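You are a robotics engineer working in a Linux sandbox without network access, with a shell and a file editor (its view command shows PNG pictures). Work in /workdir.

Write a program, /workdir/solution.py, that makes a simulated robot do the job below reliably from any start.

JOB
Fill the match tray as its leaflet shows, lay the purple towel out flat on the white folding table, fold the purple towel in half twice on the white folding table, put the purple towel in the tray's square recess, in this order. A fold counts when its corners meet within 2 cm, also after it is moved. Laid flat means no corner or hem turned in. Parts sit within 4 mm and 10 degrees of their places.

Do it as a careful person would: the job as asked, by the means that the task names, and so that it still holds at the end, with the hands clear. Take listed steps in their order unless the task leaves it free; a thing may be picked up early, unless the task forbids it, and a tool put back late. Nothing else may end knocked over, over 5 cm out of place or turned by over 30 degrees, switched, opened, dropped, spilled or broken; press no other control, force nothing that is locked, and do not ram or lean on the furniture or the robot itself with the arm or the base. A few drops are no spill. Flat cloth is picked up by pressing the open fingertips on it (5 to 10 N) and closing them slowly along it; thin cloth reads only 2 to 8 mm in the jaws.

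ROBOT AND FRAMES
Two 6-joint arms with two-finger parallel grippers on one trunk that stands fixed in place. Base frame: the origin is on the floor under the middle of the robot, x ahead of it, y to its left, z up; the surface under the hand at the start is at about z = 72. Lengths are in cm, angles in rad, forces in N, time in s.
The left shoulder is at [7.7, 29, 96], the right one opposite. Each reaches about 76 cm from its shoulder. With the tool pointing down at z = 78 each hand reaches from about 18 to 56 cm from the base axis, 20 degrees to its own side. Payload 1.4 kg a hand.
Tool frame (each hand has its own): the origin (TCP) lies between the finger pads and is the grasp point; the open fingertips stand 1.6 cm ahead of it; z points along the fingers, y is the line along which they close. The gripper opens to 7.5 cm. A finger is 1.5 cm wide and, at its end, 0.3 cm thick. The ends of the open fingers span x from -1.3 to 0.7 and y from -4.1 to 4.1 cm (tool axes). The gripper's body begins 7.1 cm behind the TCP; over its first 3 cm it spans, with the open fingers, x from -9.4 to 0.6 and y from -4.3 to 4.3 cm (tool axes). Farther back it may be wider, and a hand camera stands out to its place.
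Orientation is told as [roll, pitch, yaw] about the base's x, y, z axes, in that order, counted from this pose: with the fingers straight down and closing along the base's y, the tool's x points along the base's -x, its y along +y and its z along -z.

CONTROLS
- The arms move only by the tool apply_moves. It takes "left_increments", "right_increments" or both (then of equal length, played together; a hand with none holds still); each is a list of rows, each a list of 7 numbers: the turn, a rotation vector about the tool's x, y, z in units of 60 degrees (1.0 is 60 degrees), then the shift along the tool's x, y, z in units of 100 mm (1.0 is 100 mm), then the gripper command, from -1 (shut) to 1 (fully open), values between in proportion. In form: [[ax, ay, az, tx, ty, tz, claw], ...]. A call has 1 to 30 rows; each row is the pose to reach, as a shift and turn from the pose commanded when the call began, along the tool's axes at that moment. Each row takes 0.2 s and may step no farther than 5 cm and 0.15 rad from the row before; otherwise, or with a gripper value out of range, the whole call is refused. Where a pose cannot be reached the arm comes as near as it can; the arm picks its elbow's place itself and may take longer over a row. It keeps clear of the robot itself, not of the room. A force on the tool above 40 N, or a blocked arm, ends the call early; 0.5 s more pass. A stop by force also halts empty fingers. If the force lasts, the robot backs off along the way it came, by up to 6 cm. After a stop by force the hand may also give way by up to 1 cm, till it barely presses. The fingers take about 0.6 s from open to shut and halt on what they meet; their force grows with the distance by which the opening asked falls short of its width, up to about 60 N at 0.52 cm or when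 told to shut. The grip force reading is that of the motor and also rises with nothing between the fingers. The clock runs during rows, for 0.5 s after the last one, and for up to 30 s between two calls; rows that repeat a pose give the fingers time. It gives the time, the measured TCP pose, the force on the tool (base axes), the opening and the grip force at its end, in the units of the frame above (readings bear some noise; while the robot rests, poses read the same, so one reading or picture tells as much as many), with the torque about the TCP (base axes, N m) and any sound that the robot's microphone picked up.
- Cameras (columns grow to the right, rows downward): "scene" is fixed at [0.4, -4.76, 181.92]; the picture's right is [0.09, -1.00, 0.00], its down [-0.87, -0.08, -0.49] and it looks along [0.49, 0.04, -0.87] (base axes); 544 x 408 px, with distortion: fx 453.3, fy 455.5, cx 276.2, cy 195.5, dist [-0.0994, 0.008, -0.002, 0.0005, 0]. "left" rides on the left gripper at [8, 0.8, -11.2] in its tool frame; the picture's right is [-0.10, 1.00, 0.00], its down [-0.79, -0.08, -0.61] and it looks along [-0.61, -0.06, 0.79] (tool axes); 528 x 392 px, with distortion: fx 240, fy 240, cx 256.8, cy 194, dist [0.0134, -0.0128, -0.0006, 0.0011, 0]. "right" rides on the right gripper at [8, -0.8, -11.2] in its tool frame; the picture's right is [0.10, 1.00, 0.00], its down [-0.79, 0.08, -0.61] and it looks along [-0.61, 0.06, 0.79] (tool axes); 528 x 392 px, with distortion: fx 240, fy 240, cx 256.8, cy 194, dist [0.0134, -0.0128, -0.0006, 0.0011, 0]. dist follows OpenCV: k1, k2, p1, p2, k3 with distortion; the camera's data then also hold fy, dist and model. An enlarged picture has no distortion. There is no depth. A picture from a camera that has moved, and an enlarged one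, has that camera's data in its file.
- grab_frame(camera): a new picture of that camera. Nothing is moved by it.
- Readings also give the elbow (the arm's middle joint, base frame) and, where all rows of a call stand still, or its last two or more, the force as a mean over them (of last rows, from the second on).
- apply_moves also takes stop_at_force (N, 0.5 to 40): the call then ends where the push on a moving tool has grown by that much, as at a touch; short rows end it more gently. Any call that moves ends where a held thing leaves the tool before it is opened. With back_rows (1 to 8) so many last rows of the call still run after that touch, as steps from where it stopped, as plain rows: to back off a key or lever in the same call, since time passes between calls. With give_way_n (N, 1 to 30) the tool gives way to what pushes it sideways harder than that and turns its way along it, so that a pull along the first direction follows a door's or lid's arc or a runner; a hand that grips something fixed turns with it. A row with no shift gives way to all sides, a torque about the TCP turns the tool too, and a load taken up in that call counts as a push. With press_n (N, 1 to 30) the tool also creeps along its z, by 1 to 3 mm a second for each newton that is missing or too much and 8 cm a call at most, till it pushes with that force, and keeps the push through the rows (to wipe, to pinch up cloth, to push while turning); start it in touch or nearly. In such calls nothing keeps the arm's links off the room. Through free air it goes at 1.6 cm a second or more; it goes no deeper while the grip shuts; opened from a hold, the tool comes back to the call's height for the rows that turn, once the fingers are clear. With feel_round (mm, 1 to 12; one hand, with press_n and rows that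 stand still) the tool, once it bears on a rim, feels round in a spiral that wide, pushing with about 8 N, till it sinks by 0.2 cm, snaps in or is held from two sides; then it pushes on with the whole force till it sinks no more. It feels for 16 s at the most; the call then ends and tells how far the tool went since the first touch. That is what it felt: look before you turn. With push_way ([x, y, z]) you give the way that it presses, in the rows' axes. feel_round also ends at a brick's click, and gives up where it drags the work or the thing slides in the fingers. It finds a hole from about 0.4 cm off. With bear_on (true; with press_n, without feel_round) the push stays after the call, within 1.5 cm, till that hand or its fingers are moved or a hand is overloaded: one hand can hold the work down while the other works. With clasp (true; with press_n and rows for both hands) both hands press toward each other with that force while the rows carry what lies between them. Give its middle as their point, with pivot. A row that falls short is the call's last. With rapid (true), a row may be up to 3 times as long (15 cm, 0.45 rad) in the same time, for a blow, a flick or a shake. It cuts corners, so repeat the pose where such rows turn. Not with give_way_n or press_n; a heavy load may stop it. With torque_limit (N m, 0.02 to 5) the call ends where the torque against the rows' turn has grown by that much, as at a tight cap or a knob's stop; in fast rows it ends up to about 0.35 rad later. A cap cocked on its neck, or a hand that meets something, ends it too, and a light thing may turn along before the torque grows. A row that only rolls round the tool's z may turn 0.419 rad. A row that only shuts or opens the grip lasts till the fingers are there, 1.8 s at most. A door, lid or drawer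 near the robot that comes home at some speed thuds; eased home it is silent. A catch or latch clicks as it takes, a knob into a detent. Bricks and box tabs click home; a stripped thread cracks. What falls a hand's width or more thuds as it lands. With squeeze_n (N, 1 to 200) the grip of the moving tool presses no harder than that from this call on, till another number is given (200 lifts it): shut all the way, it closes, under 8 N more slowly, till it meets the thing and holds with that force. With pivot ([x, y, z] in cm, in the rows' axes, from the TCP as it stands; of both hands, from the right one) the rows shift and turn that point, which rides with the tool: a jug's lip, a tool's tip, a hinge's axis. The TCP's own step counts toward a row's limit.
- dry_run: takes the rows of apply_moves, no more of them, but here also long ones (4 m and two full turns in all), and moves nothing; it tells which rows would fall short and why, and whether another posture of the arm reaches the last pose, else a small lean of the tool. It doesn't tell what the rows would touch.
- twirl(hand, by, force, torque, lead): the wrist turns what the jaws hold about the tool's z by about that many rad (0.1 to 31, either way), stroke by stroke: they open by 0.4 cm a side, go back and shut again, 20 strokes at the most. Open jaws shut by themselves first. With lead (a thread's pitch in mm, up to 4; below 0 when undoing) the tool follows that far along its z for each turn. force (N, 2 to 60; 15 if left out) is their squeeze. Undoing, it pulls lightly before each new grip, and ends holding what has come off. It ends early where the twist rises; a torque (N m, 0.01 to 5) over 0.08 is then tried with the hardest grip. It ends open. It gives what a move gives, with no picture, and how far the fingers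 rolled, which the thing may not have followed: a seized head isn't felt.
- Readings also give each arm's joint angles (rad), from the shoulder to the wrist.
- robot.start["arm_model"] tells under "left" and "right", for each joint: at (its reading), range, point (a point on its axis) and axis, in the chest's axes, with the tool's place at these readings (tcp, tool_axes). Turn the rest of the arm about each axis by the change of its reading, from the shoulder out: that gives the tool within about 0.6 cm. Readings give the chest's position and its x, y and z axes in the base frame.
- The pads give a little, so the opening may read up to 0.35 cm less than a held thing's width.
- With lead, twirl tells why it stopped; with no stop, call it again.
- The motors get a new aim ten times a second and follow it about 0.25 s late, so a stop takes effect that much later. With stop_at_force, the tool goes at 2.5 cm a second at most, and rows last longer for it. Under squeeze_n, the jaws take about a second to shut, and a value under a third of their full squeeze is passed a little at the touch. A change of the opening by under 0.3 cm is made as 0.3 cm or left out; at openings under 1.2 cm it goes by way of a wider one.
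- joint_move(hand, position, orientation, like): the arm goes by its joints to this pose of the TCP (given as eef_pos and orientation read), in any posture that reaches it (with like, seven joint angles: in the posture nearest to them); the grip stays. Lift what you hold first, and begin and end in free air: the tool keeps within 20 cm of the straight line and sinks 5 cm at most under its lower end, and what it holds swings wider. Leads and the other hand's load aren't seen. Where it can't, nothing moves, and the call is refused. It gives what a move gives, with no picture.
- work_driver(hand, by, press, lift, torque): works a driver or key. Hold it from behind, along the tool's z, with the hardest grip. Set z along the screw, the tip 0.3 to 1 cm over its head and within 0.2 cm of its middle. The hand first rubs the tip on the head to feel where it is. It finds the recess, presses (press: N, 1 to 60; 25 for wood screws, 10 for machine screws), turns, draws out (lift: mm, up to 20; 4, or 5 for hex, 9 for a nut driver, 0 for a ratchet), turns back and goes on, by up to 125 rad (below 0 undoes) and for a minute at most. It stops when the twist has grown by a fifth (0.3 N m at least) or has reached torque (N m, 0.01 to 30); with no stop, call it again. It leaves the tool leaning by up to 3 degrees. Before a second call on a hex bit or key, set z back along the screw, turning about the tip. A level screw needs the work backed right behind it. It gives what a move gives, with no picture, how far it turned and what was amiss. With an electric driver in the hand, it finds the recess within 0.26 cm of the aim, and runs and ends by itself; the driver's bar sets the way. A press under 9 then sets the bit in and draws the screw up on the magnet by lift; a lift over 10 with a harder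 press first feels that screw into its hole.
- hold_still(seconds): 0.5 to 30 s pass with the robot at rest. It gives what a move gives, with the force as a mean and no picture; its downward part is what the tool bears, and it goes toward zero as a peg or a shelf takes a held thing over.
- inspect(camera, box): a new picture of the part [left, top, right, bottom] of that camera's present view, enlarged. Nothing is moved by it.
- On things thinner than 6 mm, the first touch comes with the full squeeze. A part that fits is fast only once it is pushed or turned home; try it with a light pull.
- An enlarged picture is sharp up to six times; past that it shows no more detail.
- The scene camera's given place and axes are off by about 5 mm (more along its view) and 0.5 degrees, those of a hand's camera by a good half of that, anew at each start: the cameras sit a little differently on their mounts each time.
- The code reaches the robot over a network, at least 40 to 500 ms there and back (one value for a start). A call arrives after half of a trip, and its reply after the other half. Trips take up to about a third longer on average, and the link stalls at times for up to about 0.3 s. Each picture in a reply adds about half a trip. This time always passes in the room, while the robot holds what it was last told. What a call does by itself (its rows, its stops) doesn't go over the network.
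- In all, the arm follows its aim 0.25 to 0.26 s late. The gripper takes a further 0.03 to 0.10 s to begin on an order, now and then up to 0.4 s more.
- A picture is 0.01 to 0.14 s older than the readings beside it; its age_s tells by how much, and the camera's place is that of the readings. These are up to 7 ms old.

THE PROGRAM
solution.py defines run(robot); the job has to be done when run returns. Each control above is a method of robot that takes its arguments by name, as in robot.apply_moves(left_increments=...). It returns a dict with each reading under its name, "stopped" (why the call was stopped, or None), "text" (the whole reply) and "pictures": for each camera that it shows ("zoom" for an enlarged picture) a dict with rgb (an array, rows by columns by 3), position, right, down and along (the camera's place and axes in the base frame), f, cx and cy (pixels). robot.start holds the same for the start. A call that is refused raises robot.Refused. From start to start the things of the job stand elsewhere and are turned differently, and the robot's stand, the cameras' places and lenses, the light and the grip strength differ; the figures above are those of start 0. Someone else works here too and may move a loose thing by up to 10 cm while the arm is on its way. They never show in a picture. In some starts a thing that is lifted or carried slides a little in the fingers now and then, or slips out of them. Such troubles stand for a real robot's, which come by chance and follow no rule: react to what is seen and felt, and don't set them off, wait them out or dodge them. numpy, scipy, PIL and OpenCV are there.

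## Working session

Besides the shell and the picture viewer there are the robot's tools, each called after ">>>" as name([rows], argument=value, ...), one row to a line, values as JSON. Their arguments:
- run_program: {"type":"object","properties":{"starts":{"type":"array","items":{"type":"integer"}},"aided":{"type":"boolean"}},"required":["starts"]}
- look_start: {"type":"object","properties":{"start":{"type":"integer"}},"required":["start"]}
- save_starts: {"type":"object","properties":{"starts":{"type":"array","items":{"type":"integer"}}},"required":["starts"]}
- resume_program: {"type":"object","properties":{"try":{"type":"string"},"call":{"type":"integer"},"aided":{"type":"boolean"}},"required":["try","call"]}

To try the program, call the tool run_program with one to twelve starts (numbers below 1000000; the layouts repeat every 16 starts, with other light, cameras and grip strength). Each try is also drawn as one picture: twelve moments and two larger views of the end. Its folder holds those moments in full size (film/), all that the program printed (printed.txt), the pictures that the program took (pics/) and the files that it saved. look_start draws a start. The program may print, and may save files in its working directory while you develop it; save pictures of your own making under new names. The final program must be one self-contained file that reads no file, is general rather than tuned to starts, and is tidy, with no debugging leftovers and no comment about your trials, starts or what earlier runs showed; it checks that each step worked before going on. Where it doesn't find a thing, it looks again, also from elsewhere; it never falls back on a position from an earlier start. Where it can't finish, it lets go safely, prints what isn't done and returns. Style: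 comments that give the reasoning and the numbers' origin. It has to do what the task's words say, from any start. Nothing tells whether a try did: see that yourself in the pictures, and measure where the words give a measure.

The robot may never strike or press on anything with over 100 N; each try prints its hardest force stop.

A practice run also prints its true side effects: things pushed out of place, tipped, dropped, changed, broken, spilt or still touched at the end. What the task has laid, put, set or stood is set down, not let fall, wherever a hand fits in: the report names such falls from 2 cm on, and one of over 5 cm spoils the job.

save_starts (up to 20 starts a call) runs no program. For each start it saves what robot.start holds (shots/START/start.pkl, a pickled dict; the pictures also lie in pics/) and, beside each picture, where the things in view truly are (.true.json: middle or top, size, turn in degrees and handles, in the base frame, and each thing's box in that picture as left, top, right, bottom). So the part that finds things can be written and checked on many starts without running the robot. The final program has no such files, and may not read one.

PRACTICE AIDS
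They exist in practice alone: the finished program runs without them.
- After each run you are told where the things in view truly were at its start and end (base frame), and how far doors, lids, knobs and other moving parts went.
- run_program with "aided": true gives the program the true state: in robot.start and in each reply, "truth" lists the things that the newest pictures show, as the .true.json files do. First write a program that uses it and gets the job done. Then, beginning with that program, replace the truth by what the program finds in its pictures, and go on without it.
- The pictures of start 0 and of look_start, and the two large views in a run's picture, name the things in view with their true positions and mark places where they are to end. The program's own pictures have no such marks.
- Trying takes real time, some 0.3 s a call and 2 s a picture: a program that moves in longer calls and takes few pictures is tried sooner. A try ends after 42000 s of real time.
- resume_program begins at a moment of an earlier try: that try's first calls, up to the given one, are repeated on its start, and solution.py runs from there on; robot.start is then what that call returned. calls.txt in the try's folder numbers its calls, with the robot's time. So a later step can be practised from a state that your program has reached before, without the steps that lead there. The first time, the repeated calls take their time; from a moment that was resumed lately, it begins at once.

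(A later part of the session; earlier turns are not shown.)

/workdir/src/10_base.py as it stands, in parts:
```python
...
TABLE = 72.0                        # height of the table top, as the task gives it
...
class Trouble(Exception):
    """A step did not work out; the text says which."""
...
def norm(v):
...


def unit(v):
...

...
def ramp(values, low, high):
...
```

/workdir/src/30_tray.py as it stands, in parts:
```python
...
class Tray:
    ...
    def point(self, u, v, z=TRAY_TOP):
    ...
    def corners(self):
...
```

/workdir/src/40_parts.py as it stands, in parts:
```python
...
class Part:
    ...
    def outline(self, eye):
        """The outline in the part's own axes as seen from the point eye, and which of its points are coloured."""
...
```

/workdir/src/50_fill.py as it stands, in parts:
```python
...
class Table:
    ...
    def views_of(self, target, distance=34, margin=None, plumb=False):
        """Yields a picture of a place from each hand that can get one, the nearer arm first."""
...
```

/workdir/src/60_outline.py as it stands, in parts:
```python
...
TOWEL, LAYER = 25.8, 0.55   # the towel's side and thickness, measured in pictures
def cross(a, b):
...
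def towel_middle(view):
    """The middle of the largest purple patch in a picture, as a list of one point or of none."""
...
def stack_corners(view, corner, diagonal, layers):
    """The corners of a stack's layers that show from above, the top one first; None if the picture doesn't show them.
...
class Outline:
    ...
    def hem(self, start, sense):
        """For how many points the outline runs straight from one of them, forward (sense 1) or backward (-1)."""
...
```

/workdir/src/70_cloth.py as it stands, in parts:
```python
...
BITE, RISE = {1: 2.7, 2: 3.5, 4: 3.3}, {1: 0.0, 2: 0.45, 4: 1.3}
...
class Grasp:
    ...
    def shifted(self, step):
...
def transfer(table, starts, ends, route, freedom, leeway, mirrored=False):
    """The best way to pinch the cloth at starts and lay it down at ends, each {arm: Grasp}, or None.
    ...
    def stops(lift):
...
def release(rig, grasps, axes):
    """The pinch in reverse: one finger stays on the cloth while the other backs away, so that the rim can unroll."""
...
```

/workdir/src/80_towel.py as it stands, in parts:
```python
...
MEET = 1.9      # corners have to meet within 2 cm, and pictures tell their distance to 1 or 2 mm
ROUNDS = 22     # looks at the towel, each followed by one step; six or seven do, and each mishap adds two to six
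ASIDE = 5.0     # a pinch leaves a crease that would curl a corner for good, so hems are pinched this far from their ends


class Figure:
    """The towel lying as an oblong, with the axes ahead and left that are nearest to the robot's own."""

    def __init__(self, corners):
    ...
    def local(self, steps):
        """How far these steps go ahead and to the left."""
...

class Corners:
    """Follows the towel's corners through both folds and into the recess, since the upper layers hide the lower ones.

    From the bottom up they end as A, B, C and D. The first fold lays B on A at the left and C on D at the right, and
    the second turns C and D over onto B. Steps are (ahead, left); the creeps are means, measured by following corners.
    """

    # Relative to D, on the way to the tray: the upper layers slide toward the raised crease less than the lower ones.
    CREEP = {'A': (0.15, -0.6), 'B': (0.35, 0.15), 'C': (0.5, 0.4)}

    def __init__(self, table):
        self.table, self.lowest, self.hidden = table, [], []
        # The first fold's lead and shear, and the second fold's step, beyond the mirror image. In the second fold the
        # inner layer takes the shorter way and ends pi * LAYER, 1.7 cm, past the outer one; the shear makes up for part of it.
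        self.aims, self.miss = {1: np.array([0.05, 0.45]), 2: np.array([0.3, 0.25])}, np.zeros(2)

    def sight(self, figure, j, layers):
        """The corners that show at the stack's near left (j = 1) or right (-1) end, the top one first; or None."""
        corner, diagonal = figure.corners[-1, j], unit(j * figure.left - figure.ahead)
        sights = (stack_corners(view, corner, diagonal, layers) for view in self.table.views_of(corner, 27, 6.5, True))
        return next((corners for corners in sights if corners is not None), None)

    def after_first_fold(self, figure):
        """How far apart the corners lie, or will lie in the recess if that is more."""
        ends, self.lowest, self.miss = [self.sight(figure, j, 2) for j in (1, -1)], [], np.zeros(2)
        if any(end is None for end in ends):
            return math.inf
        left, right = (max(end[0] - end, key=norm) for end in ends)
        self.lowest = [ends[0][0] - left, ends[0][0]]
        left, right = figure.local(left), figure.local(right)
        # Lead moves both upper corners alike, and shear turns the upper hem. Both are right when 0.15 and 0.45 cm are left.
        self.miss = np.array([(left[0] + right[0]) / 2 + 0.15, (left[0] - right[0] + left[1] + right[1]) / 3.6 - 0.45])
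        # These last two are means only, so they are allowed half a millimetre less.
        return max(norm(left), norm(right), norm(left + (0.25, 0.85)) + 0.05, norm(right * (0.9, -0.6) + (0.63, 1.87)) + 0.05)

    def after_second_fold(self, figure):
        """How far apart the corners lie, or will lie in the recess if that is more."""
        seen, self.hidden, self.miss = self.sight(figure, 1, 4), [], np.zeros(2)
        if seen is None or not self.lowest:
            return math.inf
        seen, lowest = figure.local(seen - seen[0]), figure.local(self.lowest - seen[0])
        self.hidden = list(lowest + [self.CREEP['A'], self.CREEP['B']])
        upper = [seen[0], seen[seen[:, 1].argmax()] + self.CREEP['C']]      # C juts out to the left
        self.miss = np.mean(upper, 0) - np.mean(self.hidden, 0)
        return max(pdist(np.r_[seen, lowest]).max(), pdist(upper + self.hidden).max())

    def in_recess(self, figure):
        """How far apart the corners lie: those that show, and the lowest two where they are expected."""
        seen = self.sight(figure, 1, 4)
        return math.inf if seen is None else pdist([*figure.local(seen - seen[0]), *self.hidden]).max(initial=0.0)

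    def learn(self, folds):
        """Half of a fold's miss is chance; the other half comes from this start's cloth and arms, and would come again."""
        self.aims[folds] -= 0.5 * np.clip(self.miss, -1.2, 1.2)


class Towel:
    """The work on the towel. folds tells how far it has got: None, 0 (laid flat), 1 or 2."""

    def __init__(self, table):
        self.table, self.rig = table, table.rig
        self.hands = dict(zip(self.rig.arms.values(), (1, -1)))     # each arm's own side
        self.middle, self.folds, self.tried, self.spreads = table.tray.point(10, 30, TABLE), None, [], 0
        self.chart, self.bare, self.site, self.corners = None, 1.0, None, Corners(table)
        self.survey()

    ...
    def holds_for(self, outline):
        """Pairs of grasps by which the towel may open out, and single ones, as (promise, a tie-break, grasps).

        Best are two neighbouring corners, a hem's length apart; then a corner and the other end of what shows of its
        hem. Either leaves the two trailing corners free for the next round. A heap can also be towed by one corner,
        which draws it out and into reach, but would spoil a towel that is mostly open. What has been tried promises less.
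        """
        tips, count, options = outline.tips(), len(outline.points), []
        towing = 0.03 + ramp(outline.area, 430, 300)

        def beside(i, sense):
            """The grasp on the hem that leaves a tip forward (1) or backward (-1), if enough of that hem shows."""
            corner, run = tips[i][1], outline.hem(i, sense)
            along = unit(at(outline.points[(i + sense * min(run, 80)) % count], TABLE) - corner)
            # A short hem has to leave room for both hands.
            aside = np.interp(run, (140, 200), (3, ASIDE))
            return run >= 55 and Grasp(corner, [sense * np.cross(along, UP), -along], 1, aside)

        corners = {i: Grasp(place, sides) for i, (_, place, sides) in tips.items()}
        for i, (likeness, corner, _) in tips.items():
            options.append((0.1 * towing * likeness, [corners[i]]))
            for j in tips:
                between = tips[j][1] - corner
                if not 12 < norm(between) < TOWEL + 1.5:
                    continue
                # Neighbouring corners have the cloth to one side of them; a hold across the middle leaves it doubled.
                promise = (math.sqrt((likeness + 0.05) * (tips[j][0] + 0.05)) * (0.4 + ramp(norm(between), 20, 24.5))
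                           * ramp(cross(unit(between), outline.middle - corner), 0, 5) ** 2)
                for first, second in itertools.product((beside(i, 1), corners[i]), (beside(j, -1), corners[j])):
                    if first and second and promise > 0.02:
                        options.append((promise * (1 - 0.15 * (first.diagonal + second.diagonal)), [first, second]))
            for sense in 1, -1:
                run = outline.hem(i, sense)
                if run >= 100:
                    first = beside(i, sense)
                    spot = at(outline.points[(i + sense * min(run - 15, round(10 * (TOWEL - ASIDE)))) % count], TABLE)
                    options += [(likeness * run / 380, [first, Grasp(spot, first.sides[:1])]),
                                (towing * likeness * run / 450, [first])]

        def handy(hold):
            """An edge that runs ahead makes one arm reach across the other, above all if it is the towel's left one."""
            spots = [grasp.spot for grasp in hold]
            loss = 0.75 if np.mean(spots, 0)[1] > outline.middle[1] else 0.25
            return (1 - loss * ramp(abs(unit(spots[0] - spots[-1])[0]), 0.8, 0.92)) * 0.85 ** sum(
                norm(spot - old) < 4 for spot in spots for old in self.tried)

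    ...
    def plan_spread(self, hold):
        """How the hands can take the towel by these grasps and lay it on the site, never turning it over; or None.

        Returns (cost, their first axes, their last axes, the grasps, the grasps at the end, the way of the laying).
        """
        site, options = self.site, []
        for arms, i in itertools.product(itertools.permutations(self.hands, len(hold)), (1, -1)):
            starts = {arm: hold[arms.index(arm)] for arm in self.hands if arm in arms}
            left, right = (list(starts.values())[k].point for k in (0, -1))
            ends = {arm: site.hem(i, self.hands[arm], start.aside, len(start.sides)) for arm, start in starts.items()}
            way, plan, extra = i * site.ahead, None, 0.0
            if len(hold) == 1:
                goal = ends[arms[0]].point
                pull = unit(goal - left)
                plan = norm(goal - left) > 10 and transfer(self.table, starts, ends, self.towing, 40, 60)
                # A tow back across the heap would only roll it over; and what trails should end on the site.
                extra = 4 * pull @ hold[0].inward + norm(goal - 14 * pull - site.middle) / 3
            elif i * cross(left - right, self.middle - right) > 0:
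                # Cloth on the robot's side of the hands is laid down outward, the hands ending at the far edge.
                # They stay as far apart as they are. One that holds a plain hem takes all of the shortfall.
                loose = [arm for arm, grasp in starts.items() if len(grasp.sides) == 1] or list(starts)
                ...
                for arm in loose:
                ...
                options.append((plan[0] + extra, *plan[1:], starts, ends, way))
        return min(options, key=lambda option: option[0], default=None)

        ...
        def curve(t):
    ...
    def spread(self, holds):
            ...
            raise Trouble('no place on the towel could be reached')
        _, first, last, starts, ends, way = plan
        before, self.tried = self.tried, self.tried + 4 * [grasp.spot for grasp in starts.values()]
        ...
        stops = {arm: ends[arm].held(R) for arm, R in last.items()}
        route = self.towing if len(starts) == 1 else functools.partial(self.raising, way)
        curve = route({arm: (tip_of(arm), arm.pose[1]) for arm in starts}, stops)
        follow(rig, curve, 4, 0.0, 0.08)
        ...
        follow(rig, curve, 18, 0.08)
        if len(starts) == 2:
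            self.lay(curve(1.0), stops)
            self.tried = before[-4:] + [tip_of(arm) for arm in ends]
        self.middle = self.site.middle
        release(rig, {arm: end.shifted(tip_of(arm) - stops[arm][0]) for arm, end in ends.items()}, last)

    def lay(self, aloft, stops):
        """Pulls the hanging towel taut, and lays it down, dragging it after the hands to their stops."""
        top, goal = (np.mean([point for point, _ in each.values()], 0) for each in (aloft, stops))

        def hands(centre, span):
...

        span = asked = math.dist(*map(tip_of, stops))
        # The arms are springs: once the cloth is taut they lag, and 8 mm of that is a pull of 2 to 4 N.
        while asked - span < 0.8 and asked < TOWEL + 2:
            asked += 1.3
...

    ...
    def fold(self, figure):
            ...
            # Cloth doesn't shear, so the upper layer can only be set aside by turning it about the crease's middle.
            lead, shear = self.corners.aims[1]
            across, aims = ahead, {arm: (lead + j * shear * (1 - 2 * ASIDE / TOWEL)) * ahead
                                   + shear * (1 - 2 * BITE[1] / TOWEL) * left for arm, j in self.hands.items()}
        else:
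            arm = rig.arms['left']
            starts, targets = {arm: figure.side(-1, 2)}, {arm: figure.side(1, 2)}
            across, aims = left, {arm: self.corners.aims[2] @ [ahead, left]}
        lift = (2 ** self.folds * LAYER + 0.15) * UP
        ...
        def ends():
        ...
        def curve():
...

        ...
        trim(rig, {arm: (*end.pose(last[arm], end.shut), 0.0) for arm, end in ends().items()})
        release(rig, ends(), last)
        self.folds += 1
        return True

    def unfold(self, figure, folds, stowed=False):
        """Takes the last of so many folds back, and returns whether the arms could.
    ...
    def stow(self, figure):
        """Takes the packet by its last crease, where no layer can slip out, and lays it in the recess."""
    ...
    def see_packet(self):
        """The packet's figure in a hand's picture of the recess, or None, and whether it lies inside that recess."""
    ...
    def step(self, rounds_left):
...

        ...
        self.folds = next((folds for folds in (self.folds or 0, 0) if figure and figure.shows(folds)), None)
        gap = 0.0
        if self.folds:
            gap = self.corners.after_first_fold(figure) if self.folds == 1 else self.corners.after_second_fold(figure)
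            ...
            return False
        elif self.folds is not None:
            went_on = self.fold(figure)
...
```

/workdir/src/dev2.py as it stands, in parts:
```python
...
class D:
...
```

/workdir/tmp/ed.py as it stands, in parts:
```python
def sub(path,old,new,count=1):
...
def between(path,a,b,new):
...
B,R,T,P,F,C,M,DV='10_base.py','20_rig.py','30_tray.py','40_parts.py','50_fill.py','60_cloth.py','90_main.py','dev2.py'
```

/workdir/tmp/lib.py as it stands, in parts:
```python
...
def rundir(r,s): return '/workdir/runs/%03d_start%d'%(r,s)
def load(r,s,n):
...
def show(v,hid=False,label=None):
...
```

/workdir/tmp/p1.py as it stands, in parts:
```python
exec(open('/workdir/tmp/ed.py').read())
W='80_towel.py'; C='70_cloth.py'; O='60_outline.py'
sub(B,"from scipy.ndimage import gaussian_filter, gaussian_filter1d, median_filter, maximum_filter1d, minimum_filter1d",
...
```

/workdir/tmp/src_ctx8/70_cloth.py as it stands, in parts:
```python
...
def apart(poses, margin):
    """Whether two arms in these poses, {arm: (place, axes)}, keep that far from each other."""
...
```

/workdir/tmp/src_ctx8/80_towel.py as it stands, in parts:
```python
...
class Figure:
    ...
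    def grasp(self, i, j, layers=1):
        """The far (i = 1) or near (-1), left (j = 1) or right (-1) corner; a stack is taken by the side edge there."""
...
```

```bash
cd /workdir && cat src/70_cloth.py
```

```text
# ----------------------------------------------------------------------------------------------- handling cloth

# By the number of layers: how far inside the rim the inner finger presses, and how much higher than on one layer it
# stands there. Bent up into the jaws, a loose layer falls 0.8 cm short of the one above, so two need more bite.
# Four are scooped up at a crease, and these numbers only tell how they are laid down.
BITE, RISE = {1: 2.7, 2: 3.5, 4: 3.3}, {1: 0.0, 2: 0.45, 4: 1.3}
# To take only the upper half of a stack, the outer finger stands this much higher than the inner one, which squashes
# it. That puts the outer fingertip just above the lower half.
PEEL = 0.45
BESIDE = 0.6        # the outer finger comes down this far outside the rim
SQUASHED = 0.3      # what one layer reads in the shut jaws, and under a pressing fingertip
READS = {1: (0.18, 0.59), 2: (0.5, 1.1)}    # the range of that for one layer and for two, as a rim may curl up in the jaws
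PRESS = 6.5         # N; the task asks for 5 to 10
SCOOP = 58 * DEG    # a finger pushed along the table jams unless it leans by more than the angle of friction, about 45
GUARD = 2.5         # the robot stops arms that come about this near to each other
HOVER = 6.0         # from this height a hand's camera sees 2.5 cm past the place where the fingers will come down


class Mishap(Exception):
    """The cloth was not caught or has slipped, or an arm was stopped on its way."""


def tip_pose(arm, point, R):
    R = arm.eased(point - R @ pad(R), R)
    return point - R @ pad(R), R


def tip_of(arm):
    p, R, _ = arm.pose
    return p + R @ pad(R)


class Grasp:
    """A place where the jaws straddle the cloth's rim: a corner or a spot on a hem, with the ways that the edges face.

    With aside, the fingers take the first of a corner's edges that far from the corner. With peel, they take only the
    upper half of the layers, and reach farther in, as its rim may lie inside the one that shows.
    """

    def __init__(self, point, sides, layers=1, aside=0.0, peel=False):
        self.point, self.sides, self.layers, self.aside = point, sides, layers, aside
        self.diagonal = len(sides) == 2 and not aside
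        self.inward = -unit(sum(sides) if self.diagonal else sides[0])
        self.yaw = heading(self.inward) + math.pi / 2       # of a hand that closes straight across the rim
        self.rim = point - aside * sides[-1]
        self.taken = layers // 2 if peel else layers
        self.bite, self.shut = BITE[self.taken] + 0.5 * peel, self.taken * SQUASHED
        # How much higher the inner fingertip stands than on one layer, and than the outer one.
        self.rise, self.roll = (RISE[layers] * 0.6, -PEEL) if peel else (RISE[layers], RISE[layers])

    @property
    def wide(self):
        return self.bite + BESIDE

    @property
    def spot(self):
        """Where the inner finger presses."""
        return self.rim + self.bite * self.inward

    def shifted(self, step):
        other = copy.copy(self)
        other.point, other.rim = self.point + step, self.rim + step
        return other

    def mended(self, gap):
        """The grasp to try next, deeper and with the outer finger higher or lower; None if the jaws hold what they should."""
        (least, most), other = READS[self.taken], copy.copy(self)
        other.bite += 0.6
        other.roll += -PEEL if gap > most else PEEL / 2 if self.roll < 0 else 0.0
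        return None if least < gap < most else other

    def span(self, R):
        """The opening that puts the outer finger beside the cloth; jaws that are askew to a hem need more."""
        return self.wide if self.diagonal else self.wide / max(0.7, abs(R[:, 1] @ self.inward))

    def finger(self, R, opening):
        """The inner fingertip, which is the one on the cloth, in the tool's axes."""
        return pad(R) + [0, math.copysign(opening / 2, R[:, 1] @ self.inward), 0]

    def pose(self, R, opening, lift=0.0):
        """The tool's pose with the inner fingertip on the cloth, given the hand's axes with level jaws.

        On a stack the hand rolls, so that the outer fingertip still reaches the table and gets under the last layer.
        """
        way = math.copysign(1, R[:, 1] @ self.inward) * R[:, 1]
        rolled = rot(math.asin(self.roll / max(opening, abs(self.roll) + 1.3)) * np.cross(way, UP)) @ R
        # Jaws that are askew to a corner's diagonal still have to cross it inside the cloth.
        inner = self.rim + 1.7 * (self.inward - (self.inward @ way) * way) + self.bite * way if self.diagonal else self.spot
        return inner + (self.rise + SQUASHED + lift) * UP - rolled @ self.finger(R, opening), rolled

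    def scooping(self, R, inside, opening, lift=0.0):
        """The tool's pose and opening with the hand rolled far over and its lower fingertip that far inside the rim."""
        rolled = rot(SCOOP * np.cross(self.inward, UP)) @ R
        lower = self.rim + inside * self.inward + (SQUASHED + lift) * UP
        return lower - rolled @ (self.finger(R, opening) * [1, -1, 1]), rolled, opening

    def held(self, R):
        """The shut fingertips' place and the tool's axes."""
        p, rolled = self.pose(R, self.shut)
        return p + rolled @ pad(rolled), rolled

    def stances(self, table, arm, freedom):
        """How an arm can pinch here, within freedom (degrees) of closing straight across: (cost, turn, tilt, axes)."""
        body = gripper_points(arm, self.wide)
        upper = np.tile(body[:, 2] < -4, 3)
        for turn, tilt in itertools.product(range(0, 360, 10), (-15, -7, 2, 10, 18, 25, 31, 36, 41)):
            askew, R = abs(wrap(turn, 180)), attitude(self.yaw + turn * DEG, tilt * DEG)
            if askew > freedom or arm.slack(*self.pose(R, self.wide)) < 0.05:
                continue
            poses = [self.pose(R, self.wide), self.pose(R, self.shut), self.pose(R, self.wide, HOVER)]
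            slack, points = min(arm.slack(*pose) for pose in poses), np.concatenate([p + body @ axes.T for p, axes in poses])
            # All but the fingers stay above the ball rest, which is 1.2 cm high, and the tray.
            room = min(table.clearance(points, None, False), table.clearance(points[upper]) - 0.9)
            if slack > 0.05 and room > 0.6:
                yield askew / 40 + ((tilt - 10) / 26) ** 2 + 2 * max(0, 0.25 - slack) + max(0, 1.2 - room), turn, tilt, R

    def found_by(self, rig, arm):
        """The same grasp, measured again by a hand that is over it; None if that hand doesn't see the rim there."""
        outline = Outline([rig.look(arm, [self.point, self.rim], 5.5)], self.rim, 7.0 + self.aside / 2, self.layers)
        point = outline.locate(self.point, self.sides, self.aside)
        if point is None:
            # A corner that is not square, or half hidden by the heap, still shows as the rim's outermost point.
            offsets = outline.points[outline.seen] - self.rim[:2]
            near = offsets[np.linalg.norm(offsets, axis=1) < 1.5]
            if not len(near):
                return None
            point = self.point + at(near[(near @ self.inward[:2] + 0.5 * np.linalg.norm(near, axis=1)).argmin()], 0)
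        return self.shifted(point - self.point)


def spacing(poses):
    """How near two arms in these poses, {arm: (place, axes)}, come to each other."""
    if len(poses) < 2 or math.dist(*(pose[0] for pose in poses.values())) > 55:
        return 20.0
    clouds = []
    for arm, (p, R, *_) in poses.items():
        joints = arm.skeleton(arm.joints(p, R)[0])[0]
        clouds.append(np.r_[np.linspace(joints[0], joints[1], 6), np.linspace(joints[1], joints[2], 6)[1:], joints[3:4],
                            p + gripper_points(arm, 3.0) @ R.T])
    # The links are 10 cm thick; the robot's own guard gives the upper arms, with their motors, a wider berth.
    radii = np.pad([7.0] * 6 + [5.0] * 6, (0, len(clouds[0]) - 12))
    return (cdist(*clouds) - radii - radii[:, None]).min()


def in_turns(paths):
    """Times the arms' rows, together or one after the other, so that they keep apart: (least spacing, rows)."""
    longest, options = max(map(len, paths.values())), []
    for late in None, *paths:
        waits = {arm: longest - len(rows) if late is None else longest * (arm is late) for arm, rows in paths.items()}
        timed = {arm: [arm.pose] * waits[arm] + rows for arm, rows in paths.items()}
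        options.append((min(spacing({arm: rows[min(i, len(rows) - 1)] for arm, rows in timed.items()})
                            for i in range(3, 2 * longest + 3)), timed))
        if options[-1][0] > GUARD:
            break
    return max(options, key=lambda option: option[0])


def passable(table, curve):
    """Whether the arms can take the fingertips along curve(t) -> {arm: (point, axes)}."""
    for t in np.linspace(1, 0.1, 10):
        poses = {arm: tip_pose(arm, *stop) for arm, stop in curve(t).items()}
        if spacing(poses) < GUARD or any(
                arm.slack(p, R) < -0.01 or table.clearance(p + gripper_points(arm, 0.0) @ R.T, None, False) < 0.6
                for arm, (p, R) in poses.items()):
            return False
    return True


def cheapest(options, count):
    """The cheapest ways to pick one option, (cost, ...), for each arm, {arm: options}: (cost, {arm: the rest of it})."""
    picks = heapq.nsmallest(count, itertools.product(*options.values()), key=lambda pick: sum(one[0] for one in pick))
    return [(sum(one[0] for one in pick), {arm: one[1:] for arm, one in zip(options, pick)}) for pick in picks]


def transfer(table, starts, ends, route, freedom, leeway, mirrored=False):
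    """The best way to pinch the cloth at starts and lay it down at ends, each {arm: Grasp}, or None.

    The hands turn as the cloth does and keep their tilt, within leeway (degrees). In a fold, mirrored, the cloth
    passes under the other finger instead. route makes the curve between the fingertips' poses at both ends.
    Returns (cost, first axes, last axes).
    """
    def clear(grasps, choices, count):
        """A few of the cheapest choices in which the arms keep apart, low and lifted."""
        return itertools.islice(((cost, pick) for cost, pick in cheapest(choices, count) if all(
            spacing({arm: grasps[arm].pose(pick[arm][0], grasps[arm].shut, lift) for arm in pick}) > GUARD + 0.5
            for lift in (0, HOVER))), 0, count // 50, 3)

    options = {}
    for arm, start in starts.items():
        firsts, options[arm] = list(start.stances(table, arm, freedom)), []
        lasts = list(ends[arm].stances(table, arm, freedom + leeway)) if firsts else []
        for cost, turn, tilt, R in firsts:
            twists = [math.hypot(wrap(last[1] - (180 - turn if mirrored else turn), 360), last[2] - tilt) for last in lasts]
            # The hand takes the shorter way round, which must not lead through the stop of its roll joint.
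            onward = [(0.6 * last[0] + twist / 30, last[3]) for last, twist in zip(lasts, twists) if twist <= leeway
                      and abs(swivel(arm, ends[arm].point, last[3]) - swivel(arm, start.point, R)) < 170 * DEG]
            if onward:
                options[arm].append((cost + min(one[0] for one in onward), R, onward))
        if not options[arm]:
            return None
    for cost, pick in clear(starts, options, 1800):
        for _, last in clear(ends, {arm: onward for arm, (_, onward) in pick.items()}, 600):
            axes = [{arm: one[0] for arm, one in choice.items()} for choice in (pick, last)]
            held = [{arm: grasps[arm].held(R) for arm, R in each.items()} for grasps, each in zip((starts, ends), axes)]
            if passable(table, route(*held)):
                return cost, *axes
    return None


def swivel(arm, point, R):
    """The hand's yaw, counted on through the turret and the roll joint without ever wrapping round."""
    radial = heading(point - SHOULDER[arm.side])
    return radial + wrap(hand_yaw(R) - radial)


def blend(R0, R1, t):
    return R0 @ rot(t * rotvec(R0.T @ R1))


def follow(rig, curve, rows, start=0.0, end=1.0):
    """Takes the fingertips that hold the cloth along a curve, or a part of it."""
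    stops = [curve(start + t * (end - start)) for t in ease(np.arange(1, rows + 1) / rows)]
    paths = {arm: [(*tip_pose(arm, *stop[arm]), 0.0) for stop in stops] for arm in stops[0]}
    if rig.move(paths, touching=True) or any(arm.gap < SQUASHED / 2 or norm(tip_of(arm) - point) > 3
                                             for arm, (point, _) in stops[-1].items()):
        raise Mishap


def in_step(stops, step):
    """Rows that take several arms to their stops, {arm: (place, axes, opening)}, in the same time."""
    count = max(len(arm.path(stop, step=step, rows=2)) for arm, stop in stops.items())
    return {arm: arm.path(stop, step=step, rows=count) for arm, stop in stops.items()}


def trim(rig, stops):
    """Takes out the last millimetres by which friction leaves the arms off their stops."""
    for _ in range(2):
        if all(norm(arm.pose[0] - stop[0]) < 0.17 for arm, stop in stops.items()):
            break
        rig.move(in_step(stops, 0.4), touching=True)


def approach(rig, stops):
    """Brings the hands to their stops over the cloth; where their ways would cross, first to places farther apart."""
    rig.park(*(arm for arm in rig.arms.values() if len(stops) == 2 or arm not in stops))
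    for arm in stops:
        rig.renew(arm)
    middle = np.mean([stop[0] for stop in stops.values()], 0)
    for apart in 0.0, 4.0, 8.0:
        paths = {arm: rig.over(arm, p + apart * unit(p - middle), *rest) for arm, (p, *rest) in stops.items()}
        least, paths = in_turns(paths)
        if least > GUARD - 0.5:
            break
    if least < GUARD - 0.5 or rig.move(paths) or apart and rig.move(in_step(stops, 2.0)):
        raise Mishap


def sighted(rig, arm, grasp, R):
    """A grasp as measured by the hand that will be there, from 3 cm nearer to its corner, which then is in plain view."""
    approach(rig, {arm: (*grasp.shifted(3 * grasp.sides[-1]).pose(R, grasp.wide, HOVER), grasp.wide)})
    return grasp.found_by(rig, arm) or grasp


def pinch(rig, grasps, axes):
    """Hovers, looks, presses the open fingertips on the cloth and closes them slowly; a hand that misses tries again.

    The inner finger stays where it is and the outer one sweeps the rim up against it, so the towel isn't dragged.
    Returns for each arm the step from the grasp's point, as its camera saw it, to where the inner finger came down.
    """
    def stops(lift):
        return {arm: (*grasp.pose(axes[arm], grasp.span(axes[arm]), lift), grasp.span(axes[arm]))
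                for arm, grasp in grasps.items()}

    def pressing(arm, opening, share):
        grasp = grasps[arm]
        force = -share * (PRESS + 0.8 * (grasp.layers - 1)) * UP
        return (*arm.pushing(*grasp.pose(axes[arm], max(opening, grasp.shut)), force), opening)

    approach(rig, stops(HOVER))
    bites = {}
    for _ in range(3):
        grasps = {arm: grasp.found_by(rig, arm) for arm, grasp in grasps.items()}
        if None in grasps.values():
            break
        spans = {arm: stop[2] for arm, stop in stops(0.0).items()}
        rig.move(in_step(stops(1.3), 1.6), touching=True)
        trim(rig, stops(1.3))
        rig.move(in_step(stops(0.3), 0.4), touching=True)
        rig.move({arm: [pressing(arm, spans[arm], share) for share in (0, 0.35, 0.7, 1)] for arm in grasps}, True)
        for arm, grasp in grasps.items():
            bites[arm] = at(arm.pose[0] + arm.pose[1] @ grasp.finger(axes[arm], spans[arm]) - grasp.point, 0.0)
        # The gripper takes steps of 3 mm or more only, and none under 1.2 cm but the last.
        count = int((min(spans.values()) - 1.3) / 0.33) + 1
        if rig.move({arm: [pressing(arm, opening, 1) for opening in (*np.linspace(spans[arm], 1.3, count)[1:], 0, 0, 0)]
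                     for arm in grasps}, True, squeeze_n=200):
            break
        again = {arm: other for arm, grasp in grasps.items() if (other := grasp.mended(arm.gap))}
        if not again:
            return bites
        release(rig, {arm: grasps[arm] for arm in again}, axes)
        grasps = again
    raise Mishap


def scoop(rig, arm, grasp, R):
    """Slides one fingertip along the table under a stack's crease while the other closes down on it.

    A pinch would bend the stack up into the jaws, which draws the upper layers out of line.
    """
    approach(rig, {arm: (*grasp.pose(R, 4.0, HOVER), 4.0)})
    grasp = grasp.found_by(rig, arm)
    if grasp is None or rig.move({arm: arm.path(*(grasp.scooping(R, -1.2, 4.0, lift) for lift in (3.5, 0.6)), step=1.6)}):
        raise Mishap
    p, rolled, _ = grasp.scooping(R, -1.2, 4.0)
    rig.move({arm: [(*arm.pushing(p, rolled, -force * UP), 4.0) for force in (0, 1.5, 3)]}, touching=True)
    touch = np.clip(arm.pose[0][2] - p[2], -0.4, 0.4)
    # The upper fingertip comes down 2.8 cm inside the rim, and the lower one passes under it.
    rows = [grasp.scooping(R, inside, 4.0, touch) for inside in np.linspace(-1.2, 2.8 - 4.0 * math.cos(SCOOP), 6)]
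    rows += [(*grasp.scooping(R, 2.8 - max(opening, 1.1) * math.cos(SCOOP), max(opening, 1.1), touch)[:2], opening)
             for opening in (*np.linspace(4.0, 1.6, 8)[1:], 0, 0, 0)]
    if rig.move({arm: [(*arm.pushing(p, axes, -1.5 * UP), opening) for p, axes, opening in rows]}, True,
                squeeze_n=200) or arm.gap < 2 * SQUASHED:
        raise Mishap


def unscoop(rig, arm, grasp):
    """The upper finger lifts off the stack, and the lower one slides out sideways from under it."""
    p, R, _ = arm.pose
    way = math.copysign(0.5, R[:, 1] @ grasp.inward) * R[:, 1]
    rows = [(p + (opening - arm.gap) * way, R, opening) for opening in (1.5, 2.0, 2.5, 3.0, 3.0)]
    rig.move({arm: rows + glide(rows[-1], (rows[-1][0] - 4 * grasp.inward + UP, R, 3.0), 0.6)}, touching=True)
    rig.move({arm: arm.path((arm.pose[0] + HOVER * UP, R), step=1.5)})


def release(rig, grasps, axes):
    """The pinch in reverse: one finger stays on the cloth while the other backs away, so that the rim can unroll."""
    like = next(iter(grasps.values()))
    openings = np.arange(max(1.3, like.shut + 0.5), like.wide + 0.9, 0.45)
    rig.move({arm: [(*grasp.pose(axes[arm], opening), opening) for opening in openings] for arm, grasp in grasps.items()},
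             touching=True)
    rig.move(in_step({arm: (*grasp.pose(axes[arm], openings[-1], HOVER), openings[-1]) for arm, grasp in grasps.items()}, 1.5))
```

```bash
cd /workdir && cp -r src src_bak_ctx21 && cat > tmp/e21.py <<'EOF'
exec(open('/workdir/tmp/ed.py').read())
W='80_towel.py'; C='70_cloth.py'; O='60_outline.py'
between(W,'class Corners:','class Towel:','''class Corners:
    """Follows the towel's corners through both folds and into the recess, since the upper layers hide the lower ones.

    From the bottom up they end as A, B, C and D. The first fold lays B on A at the left and C on D at the right, and
    the second turns C and D over onto B. Steps are (ahead, left); the creeps are means, measured by following corners.
    """

    # Relative to D, on the way to the tray: the upper layers slide toward the raised crease less than the lower ones.
    CREEP = {'A': (0.25, -0.5), 'B': (0.4, 0.35), 'C': (0.45, 0.35)}

    def __init__(self, table):
        self.table, self.lowest, self.hidden = table, [], []
        self.lead, self.fresh = LEAD, False

    def sight(self, figure, j, layers):
        """The corners that show at the stack's near left (j = 1) or right (-1) end, the top one first; or None."""
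        corner, diagonal = figure.corners[-1, j], unit(j * figure.left - figure.ahead)
        sights = (stack_corners(view, corner, diagonal, layers) for view in self.table.views_of(corner, 27, 6.5, True))
        return next((corners for corners in sights if corners is not None), None)

    @staticmethod
    def covered(expected, seen):
        """Where corners are expected, given that they can't jut out of the stack past those that are seen."""
        return np.clip(np.reshape(expected, (-1, 2)), (seen[:, 0].min(), -np.inf), (np.inf, seen[:, 1].max()))

    def after_first_fold(self, figure):
        """How far apart the corners lie, and how far they are expected to in the recess; None if they don't show."""
        ends, self.lowest = [self.sight(figure, j, 2) for j in (1, -1)], []
        if any(end is None for end in ends):
            return None
        left, right = (max(end[0] - end, key=norm) for end in ends)
        self.lowest = [ends[0][0] - left, ends[0][0]]
        left, right = figure.local(left), figure.local(right)
        if self.fresh:
            # Half of a fresh fold's miss is chance; the other half comes from this cloth and these arms, and would recur.
            self.lead -= 0.5 * np.clip((left[0] + right[0]) / 2 - LEAD, -1.2, 1.2)
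        return max(norm(left), norm(right)), max(norm(left + (0.15, 0.8)), norm(right * (0.9, -0.6) + (0.55, 1.87)))

    def after_second_fold(self, figure):
        """The same for all four corners."""
        seen, self.hidden = self.sight(figure, 1, 4), []
        if seen is None or not self.lowest:
            return None
        seen, lowest = figure.local(seen - seen[0]), figure.local(self.lowest - seen[0])
        lowest = self.covered(lowest, seen)
        self.hidden = lowest + [self.CREEP['A'], self.CREEP['B']]
        upper = [seen[0], seen[seen[:, 1].argmax()] + self.CREEP['C']]      # C juts out to the left
        return pdist(np.r_[seen, lowest]).max(), pdist(np.r_[upper, self.hidden]).max()

    def meet(self, figure, folds):
        """Whether a fold's corners meet, with a fair chance that they will in the recess too."""
        gaps = self.after_first_fold(figure) if folds == 1 else self.after_second_fold(figure)
        self.fresh = False
        print(f'Fold {folds}: the corners ' + ('lie {:.1f} cm apart, and may end {:.1f} apart.'.format(*gaps) if gaps else 'do not show.'))
        # The forecast is good to about 3 mm. A second fold gets the benefit of that doubt, as taking it back spoils the first.
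        return bool(gaps) and gaps[0] < MEET and gaps[1] < MEET + 0.3 * (folds - 1)

    def meet_in_recess(self, figure):
        """Whether the corners meet: those that show, and the lowest two where they are expected."""
        seen = self.sight(figure, 1, 4)
        if seen is None:
            return False
        seen = figure.local(seen - seen[0])
        gap = pdist(np.r_[seen, self.covered(self.hidden, seen)]).max(initial=0.0)
        print(f'In the recess the corners lie {gap:.1f} cm apart.')
        return gap < MEET + 0.05    # among the balls' shadows, the distance reads about 1 mm too long


''')
sub(W,"ASIDE = 5.0     # a pinch leaves a crease that would curl a corner for good, so hems are pinched this far from their ends\n",
"""ASIDE = 5.0     # a pinch leaves a crease that would curl a corner for good, so hems are pinched this far from their ends
# The folds aim a little off the mirror image. In the second one the inner layer takes the shorter way and ends
# pi * LAYER, 1.7 cm, past the outer one; the first fold's shear to the left makes up for part of that. Its lead ahead, and
# the second fold's step (ahead, left), allow for how the layers creep on the way to the tray.
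LEAD, SHEAR, STEP = -0.15, 0.5, (0.25, 0.45)
""")
sub(W,'''            lead, shear = self.corners.aims[1]
            across, aims = ahead, {arm: (lead + j * shear * (1 - 2 * ASIDE / TOWEL)) * ahead
                                   + shear * (1 - 2 * BITE[1] / TOWEL) * left for arm, j in self.hands.items()}
''','''            across, aims = ahead, {arm: (self.corners.lead + j * SHEAR * (1 - 2 * ASIDE / TOWEL)) * ahead
                                   + SHEAR * (1 - 2 * BITE[1] / TOWEL) * left for arm, j in self.hands.items()}
''')
sub(W,"{arm: self.corners.aims[2] @ [ahead, left]}","{arm: np.dot(STEP, [ahead, left])}")
sub(W,"""        release(rig, ends(), last)
        self.folds += 1
""","""        release(rig, ends(), last)
        self.folds, self.corners.fresh = self.folds + 1, True
""")
between(W,"        gap = 0.0\n        if self.folds:","        elif self.folds is not None:",'''        if self.folds and not self.corners.meet(figure, self.folds) and rounds_left > 4:
            went_on = self.unfold(figure, self.folds)
        elif self.folds == 2:
            self.stow(figure)
            packet, inside = self.see_packet()
            if inside and self.corners.meet_in_recess(packet):
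                return True
            if inside and rounds_left < 5:
                self.folds = 1
                raise Trouble('the corners came apart in the recess')
            self.folds = None
            if packet:
                self.unfold(packet, 2, stowed=True)
            return False
''')
EOF
python3 tmp/e21.py && grep -n "fresh" src/80_towel.py; sed -n 1,200p tmp/t_corners.py | head -80; cat tmp/a2.py
```

```text
63:        self.lead, self.fresh = LEAD, False
84:        if self.fresh:
85:            # Half of a fresh fold's miss is chance; the other half comes from this cloth and these arms, and would recur.
103:        self.fresh = False
384:        self.folds, self.corners.fresh = self.folds + 1, True
# replay of the new corner bookkeeping on saved pictures of run 046
exec(open('/workdir/tmp/cs4.py').read().split("if __name__")[0])
for s in (148,149,150,152,154,157,158,160):
    C=list(cases(46,(s,)));k=Corners(None);i=0
    while i<len(C):
        def sight(f,j,n,it=iter(C[i:])):
            c=next(it);return stack_corners(c[1],c[4],c[5],n)
        k.sight=sight;c=C[i]
        f=Figure.upright(np.zeros(3),6,heading(c[5])-3*math.pi/4)
        if c[2]==2: r=k.after_first_fold(f);i+=2;print(s,c[1].n,'first %.2f'%r,'miss',k.miss)
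        elif c[4][2]<72.2: r=k.after_second_fold(f);i+=1;print(s,c[1].n,'second %.2f'%r,'true now %.2f'%pdist(c[3][:,:2]).max(),'miss',k.miss,'A,B',np.ravel(k.hidden))
        else: r=k.in_recess(f);i+=1;print(s,c[1].n,'recess %.2f'%r,'true %.2f'%pdist(c[3][:,:2]).max())
exec(open('/workdir/tmp/lib.py').read())
def rebuild(r,s,n):
    v=load(r,s,n);rig=rig_of(s%16)
    for k,a in rig.arms.items():
        for q,x in v.arms[k].items(): setattr(a,q,x)
    T=v.truth;t=T['wooden match tray'];tray=Tray(*t['centre'][:2],(t['yaw']+90)*DEG);table=Table(rig,tray)
    for p in table.parts:
        if NAMES[p.name] in T: p.centre,p.axes=np.array(T[NAMES[p.name]]['centre']),rot([0,0,T[NAMES[p.name]].get('yaw',0)*DEG])
    return v,rig,table
if __name__=='__main__':
    v,rig,table=rebuild(46,156,22)
    print([(p.name,p.centre) for p in table.parts],table.tray.centre,table.tray.yaw/DEG)
    y=table.parts[2];arm=rig.arms['right']
    print(y.seat(table.tray))
    for a in rig.arms.values():
        print(a.side,[(round(c,2),t,round(hand_yaw(R)/DEG)) for c,t,R in stances(table,a,y,y.seat(table.tray),table.tray.axes,True)][:8],len(stances(table,a,y,y.centre,y.axes)))
    seat=y.seat(table.tray)
    for cost,tilt,R in attitudes(y,seat,table.tray.axes,False):
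        p,hover=hand_for(y,seat,R),hover_for(y,R);slack=min(arm.slack(p,R),arm.slack(p+hover,R))
        if slack>.04 and tilt in(8,22):
            body=p+gripper_points(arm,6.8)@R.T
            print(tilt,round(hand_yaw(R)/DEG),round(slack,2),round(table.clearance(body,y,False),2),round(table.clearance(np.r_[body+hover/2,body+hover],y),2))
```

```bash
cd /workdir && cat > tmp/e21b.py <<'EOF'
exec(open('/workdir/tmp/ed.py').read())
W='80_towel.py'; C='70_cloth.py'; O='60_outline.py'
sub(W,"# among the balls' shadows, the distance reads about 1 mm too long","# here the distance reads about 1 mm too long")
sub(W,"'the corners came apart in the recess'","'the corners were not seen to meet in the recess'")
sub(W,"self.middle, self.folds, self.tried, self.spreads = table.tray.point(10, 30, TABLE), None, [], 0\n",
      "self.middle, self.folds = table.tray.point(10, 30, TABLE), None\n        self.tried, self.spreads, self.as_found = [], 0, True\n")
sub(W,'''hem. Either leaves the two trailing corners free for the next round. A heap can also be towed by one corner,
        which draws it out and into reach, but would spoil a towel that is mostly open. What has been tried promises less.''',
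'''hem. Either leaves the two trailing corners free for the next round. A heap can also be taken by one corner,
        which draws it out and into reach, but would spoil a towel that is mostly open. What has been tried promises less.''')
sub(W,"towing = 0.03 + ramp(outline.area, 430, 300)","single = 0.03 + ramp(outline.area, 430, 300)")
sub(W,"0.1 * towing * likeness","0.1 * single * likeness")
sub(W,"(towing * likeness * run / 450, [first])","(single * likeness * run / 450, [first])")
between(W,"        Returns (cost, their first axes, their last axes, the grasps, the grasps at the end, the way of the laying).","        return min(options, key=lambda option: option[0], default=None)",'''        Returns (cost, their first axes, their last axes, the grasps, the grasps at the end, the route between them).
        """
        site, options = self.site, []
        for arms, i in itertools.product(itertools.permutations(self.hands, len(hold)), (1, -1)):
            starts = {arm: hold[arms.index(arm)] for arm in self.hands if arm in arms}
            left, right = (list(starts.values())[k].point for k in (0, -1))
            ends = {arm: site.hem(i, self.hands[arm], start.aside, len(start.sides)) for arm, start in starts.items()}
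            route, extra = functools.partial(self.raising, i * site.ahead), 0.0
            if len(hold) == 2:
                # Cloth on the robot's side of the hands is laid down outward, the hands ending at the far edge.
                if i * cross(left - right, self.middle - right) <= 0:
                    continue
                # They stay as far apart as they are. One that holds a plain hem takes all of the shortfall.
                loose = [arm for arm, grasp in starts.items() if len(grasp.sides) == 1] or list(starts)
                shortfall = np.subtract(*(math.dist(*(grasp.spot for grasp in each.values())) for each in (ends, starts)))
                for arm in loose:
                    ends[arm] = ends[arm].shifted(-shortfall / len(loose) * self.hands[arm] * site.left)
            elif self.as_found and norm(ends[arms[0]].point - left) > 10:
                # A tow back across the heap would only roll it over; and what trails should end on the site.
                goal = ends[arms[0]].point
                pull = unit(goal - left)
                route, extra = self.towing, 4 * pull @ hold[0].inward + norm(goal - 14 * pull - site.middle) / 3
            elif self.as_found:
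                continue
            else:
                # A towel that has been doubled would slide along as it is: it has to hang to fall open.
                ends = {arm: end.shifted((site.middle - end.spot) @ site.left * site.left) for arm, end in ends.items()}
            plan = transfer(self.table, starts, ends, route, 40, 60 if route is self.towing else 70)
            if plan:
                options.append((plan[0] + extra, *plan[1:], starts, ends, route))
''')
sub(W,"_, first, last, starts, ends, way = plan","_, first, last, starts, ends, route = plan")
sub(W,"        route = self.towing if len(starts) == 1 else functools.partial(self.raising, way)\n","")
sub(W,"""        if len(starts) == 2:
            self.lay(curve(1.0), stops)
""","""        if route is not self.towing:
            self.lay(curve(1.0), stops)
""")
sub(W,"""        self.middle = self.site.middle
        release(rig, {arm: end.shifted""","""        self.middle, self.as_found = self.site.middle, False
        release(rig, {arm: end.shifted""")
sub(W,'''"""Pulls the hanging towel taut, and lays it down, dragging it after the hands to their stops."""''',
'''"""Pulls the hanging towel taut, if two hands hold it, and lays it down, dragging it after them to their stops."""''')
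sub(W,"""        span = asked = math.dist(*map(tip_of, stops))
""","""        span = asked = math.dist(*map(tip_of, stops)) if len(stops) == 2 else 0.0
""")
sub(W,"while asked - span < 0.8 and asked < TOWEL + 2:","while asked - span < 0.8 and 0 < asked < TOWEL + 2:")
EOF
python3 tmp/e21b.py && ./build.sh src/[1-9]0_*.py && python3 tmp/names.py; cat tmp/lib.py; ls tmp | tr '\n' ' '; ls runs 2>/dev/null | tail -3; ls
```

```text
undefined set()
unused set()
import glob,pickle,json,time,sys
for f in sorted(glob.glob('/workdir/src/[1-8]0_*.py')): exec(compile(open(f).read(),f,'exec'))
np.set_printoptions(precision=2,suppress=True,linewidth=190)
def truth(s): return {t['name']:t for t in json.load(open(f'/workdir/shots/{s}/pics/000_scene.true.json'))['things']}
class Fake:
    def __init__(s,start): s.start=start
def rig_of(s): return Rig(Fake(pickle.load(open(f'/workdir/shots/{s}/start.pkl','rb'))))
def u8(v): return np.clip(v.rgb[:,:,::-1]*220,0,255).astype('u1').copy()
def sheet(ims,n,w=None,out='/workdir/tmp/a.png'):
    w=w or min(544,1632//n);h=w*3//4
    ims=[cv2.resize(i,(w,h),interpolation=cv2.INTER_AREA) for i in ims]
    while len(ims)%n: ims.append(ims[0]*0)
    cv2.imwrite(out,np.vstack([np.hstack(ims[i:i+n]) for i in range(0,len(ims),n)]))
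NAMES={'white ball':'white match ball','red ball':'red match ball','yellow ball':'yellow match ball','blue chalk':'blue match chalk','green chalk':'green match chalk','timer':'sand shot timer','pick':'capped tip pick','shaper':'round tip shaper'}
def rundir(r,s): return '/workdir/runs/%03d_start%d'%(r,s)
def load(r,s,n):
    d=pickle.load(open(rundir(r,s)+'/v/%03d.pkl'%n,'rb'));v=View.__new__(View);v.__dict__=d
    v.rgb=cv2.imdecode(d['png'],1).astype('f4')/d['white'];v.hidden=cv2.imdecode(d['hid'],0)
    v.smooth=cv2.GaussianBlur(v.rgb,(0,0),.7);v.hsv=cv2.cvtColor(v.smooth,cv2.COLOR_RGB2HSV);v.n=n
    return v
def views(r,s): return (load(r,s,n) for n in range(len(glob.glob(rundir(r,s)+'/v/*.pkl'))))
def show(v,hid=False,label=None):
    im=u8(v)
    if hid: cv2.drawContours(im,cv2.findContours(v.hidden,cv2.RETR_LIST,cv2.CHAIN_APPROX_SIMPLE)[0],-1,(255,255,0),1)
    cv2.putText(im,label or f'{v.n} {v.tag}',(4,22),0,.8,(0,255,255),2);return im
def dots(im,px,col=(0,255,0),r=1):
    for p in np.reshape(px,(-1,2)):
        if np.isfinite(p).all() and abs(p).max()<5000: cv2.circle(im,(int(round(p[0])),int(round(p[1]))),r,col,-1)
    return im
a.png a1.py a10.py a2.py a3.py a4.py a5.py a6.py a7.py a8.py a9.py b.png c1.py c1_a.pkl c1_b.pkl c2.py c3.py c4.py c4_a.pkl c4_b.pkl c5.pkl c5.py c6.py c7.py cal.pkl cal2.pkl cc.py cl.py col.py cq.py cq2.py cs.py cs2.py cs3.py cs4.py cu.py e1.py e10.py e2.py e21.py e21b.py e3.py e4.py e5.py e6.py e7.py e8.py e9.py ed.py f1.py f2.py f3.py f3.txt f7.py fa.py fd.py fe.py fits.pkl fo.py g1.pkl g1.py g2.pkl g2.py g3.py g4.py g5.py g6.py g7.py gp.py hooks.py k1.py k2.py lay.py lib.py m0.png m1.png m2.png m3.png mc.py mc2.py mock.py mock2.py mock3.py mont.py names.py o1 o2 oc.py old_60_cloth.py old_70_towel.py p1.py p13a.py p14a.py p14b.py p18a.py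 p2.py p3.py p4.py p5.py p6.py pl.py pm.py q.py q1.py q10.py q2.py q3.py q4.py q5.py q9.py r144.py res.py rounds.py s1.py s2.py sc.py sh.py sheet.py side.py sl.py sm.py sq.py src_ctx8 st.py st2.py su.py sv.py t1.py t10.py t2.py t3.py t4.py t5.py t6.py t7.py t8.py t9.py t_corners.py tf.py tf2.py tip.py top.py u1.py u2.py u3.py v1.py v2.py x x0.py x1.py x10.py x2.py x3.py x4.py x5.py x6.py x7.py x8.py x9.py xp.py xv.sh 047_start189
047_start190
047_start191
__pycache__
build.sh
clean_v1.py
pics
runs
shots
solution.py
src
src_bak_ctx12
src_bak_ctx13
src_bak_ctx14a
src_bak_ctx15
src_bak_ctx16
src_bak_ctx17
src_bak_ctx18
src_bak_ctx19
src_bak_ctx20
src_bak_ctx21
start0
tmp
```

```bash
cd /workdir && cat > tmp/t_lift.py <<'EOF'
exec(open('/workdir/tmp/a2.py').read().split("if __name__")[0])
import re
txt=open(rundir(47,177)+'/printed.txt').read()
print([l for l in txt.split('\n') if 'site' in l][:4])
ims=[]
for n in range(80,140):
    try: v=load(47,177,n)
    except Exception as e: break
    if v.tag!='scene' and 'scene' not in str(v.tag): continue
    found=towel_middle(v)
    if not found: continue
    print(n,v.tag,found[0])
EOF
python3 tmp/t_lift.py; grep -n "" runs/047_start177/printed.txt | sed -n 1,200p | cut -c1-170 | tail -70
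```

```text
[]
1:After fold 1 the corners are expected to end 1.5 cm apart.
2:After fold 2 the corners are expected to end 2.1 cm apart.
3:Stopped, because dev cap. Not done: lay the towel flat, fold it in half, fold it in half again, put it in the recess.
4:maxH 31.13 max3 31.13
```

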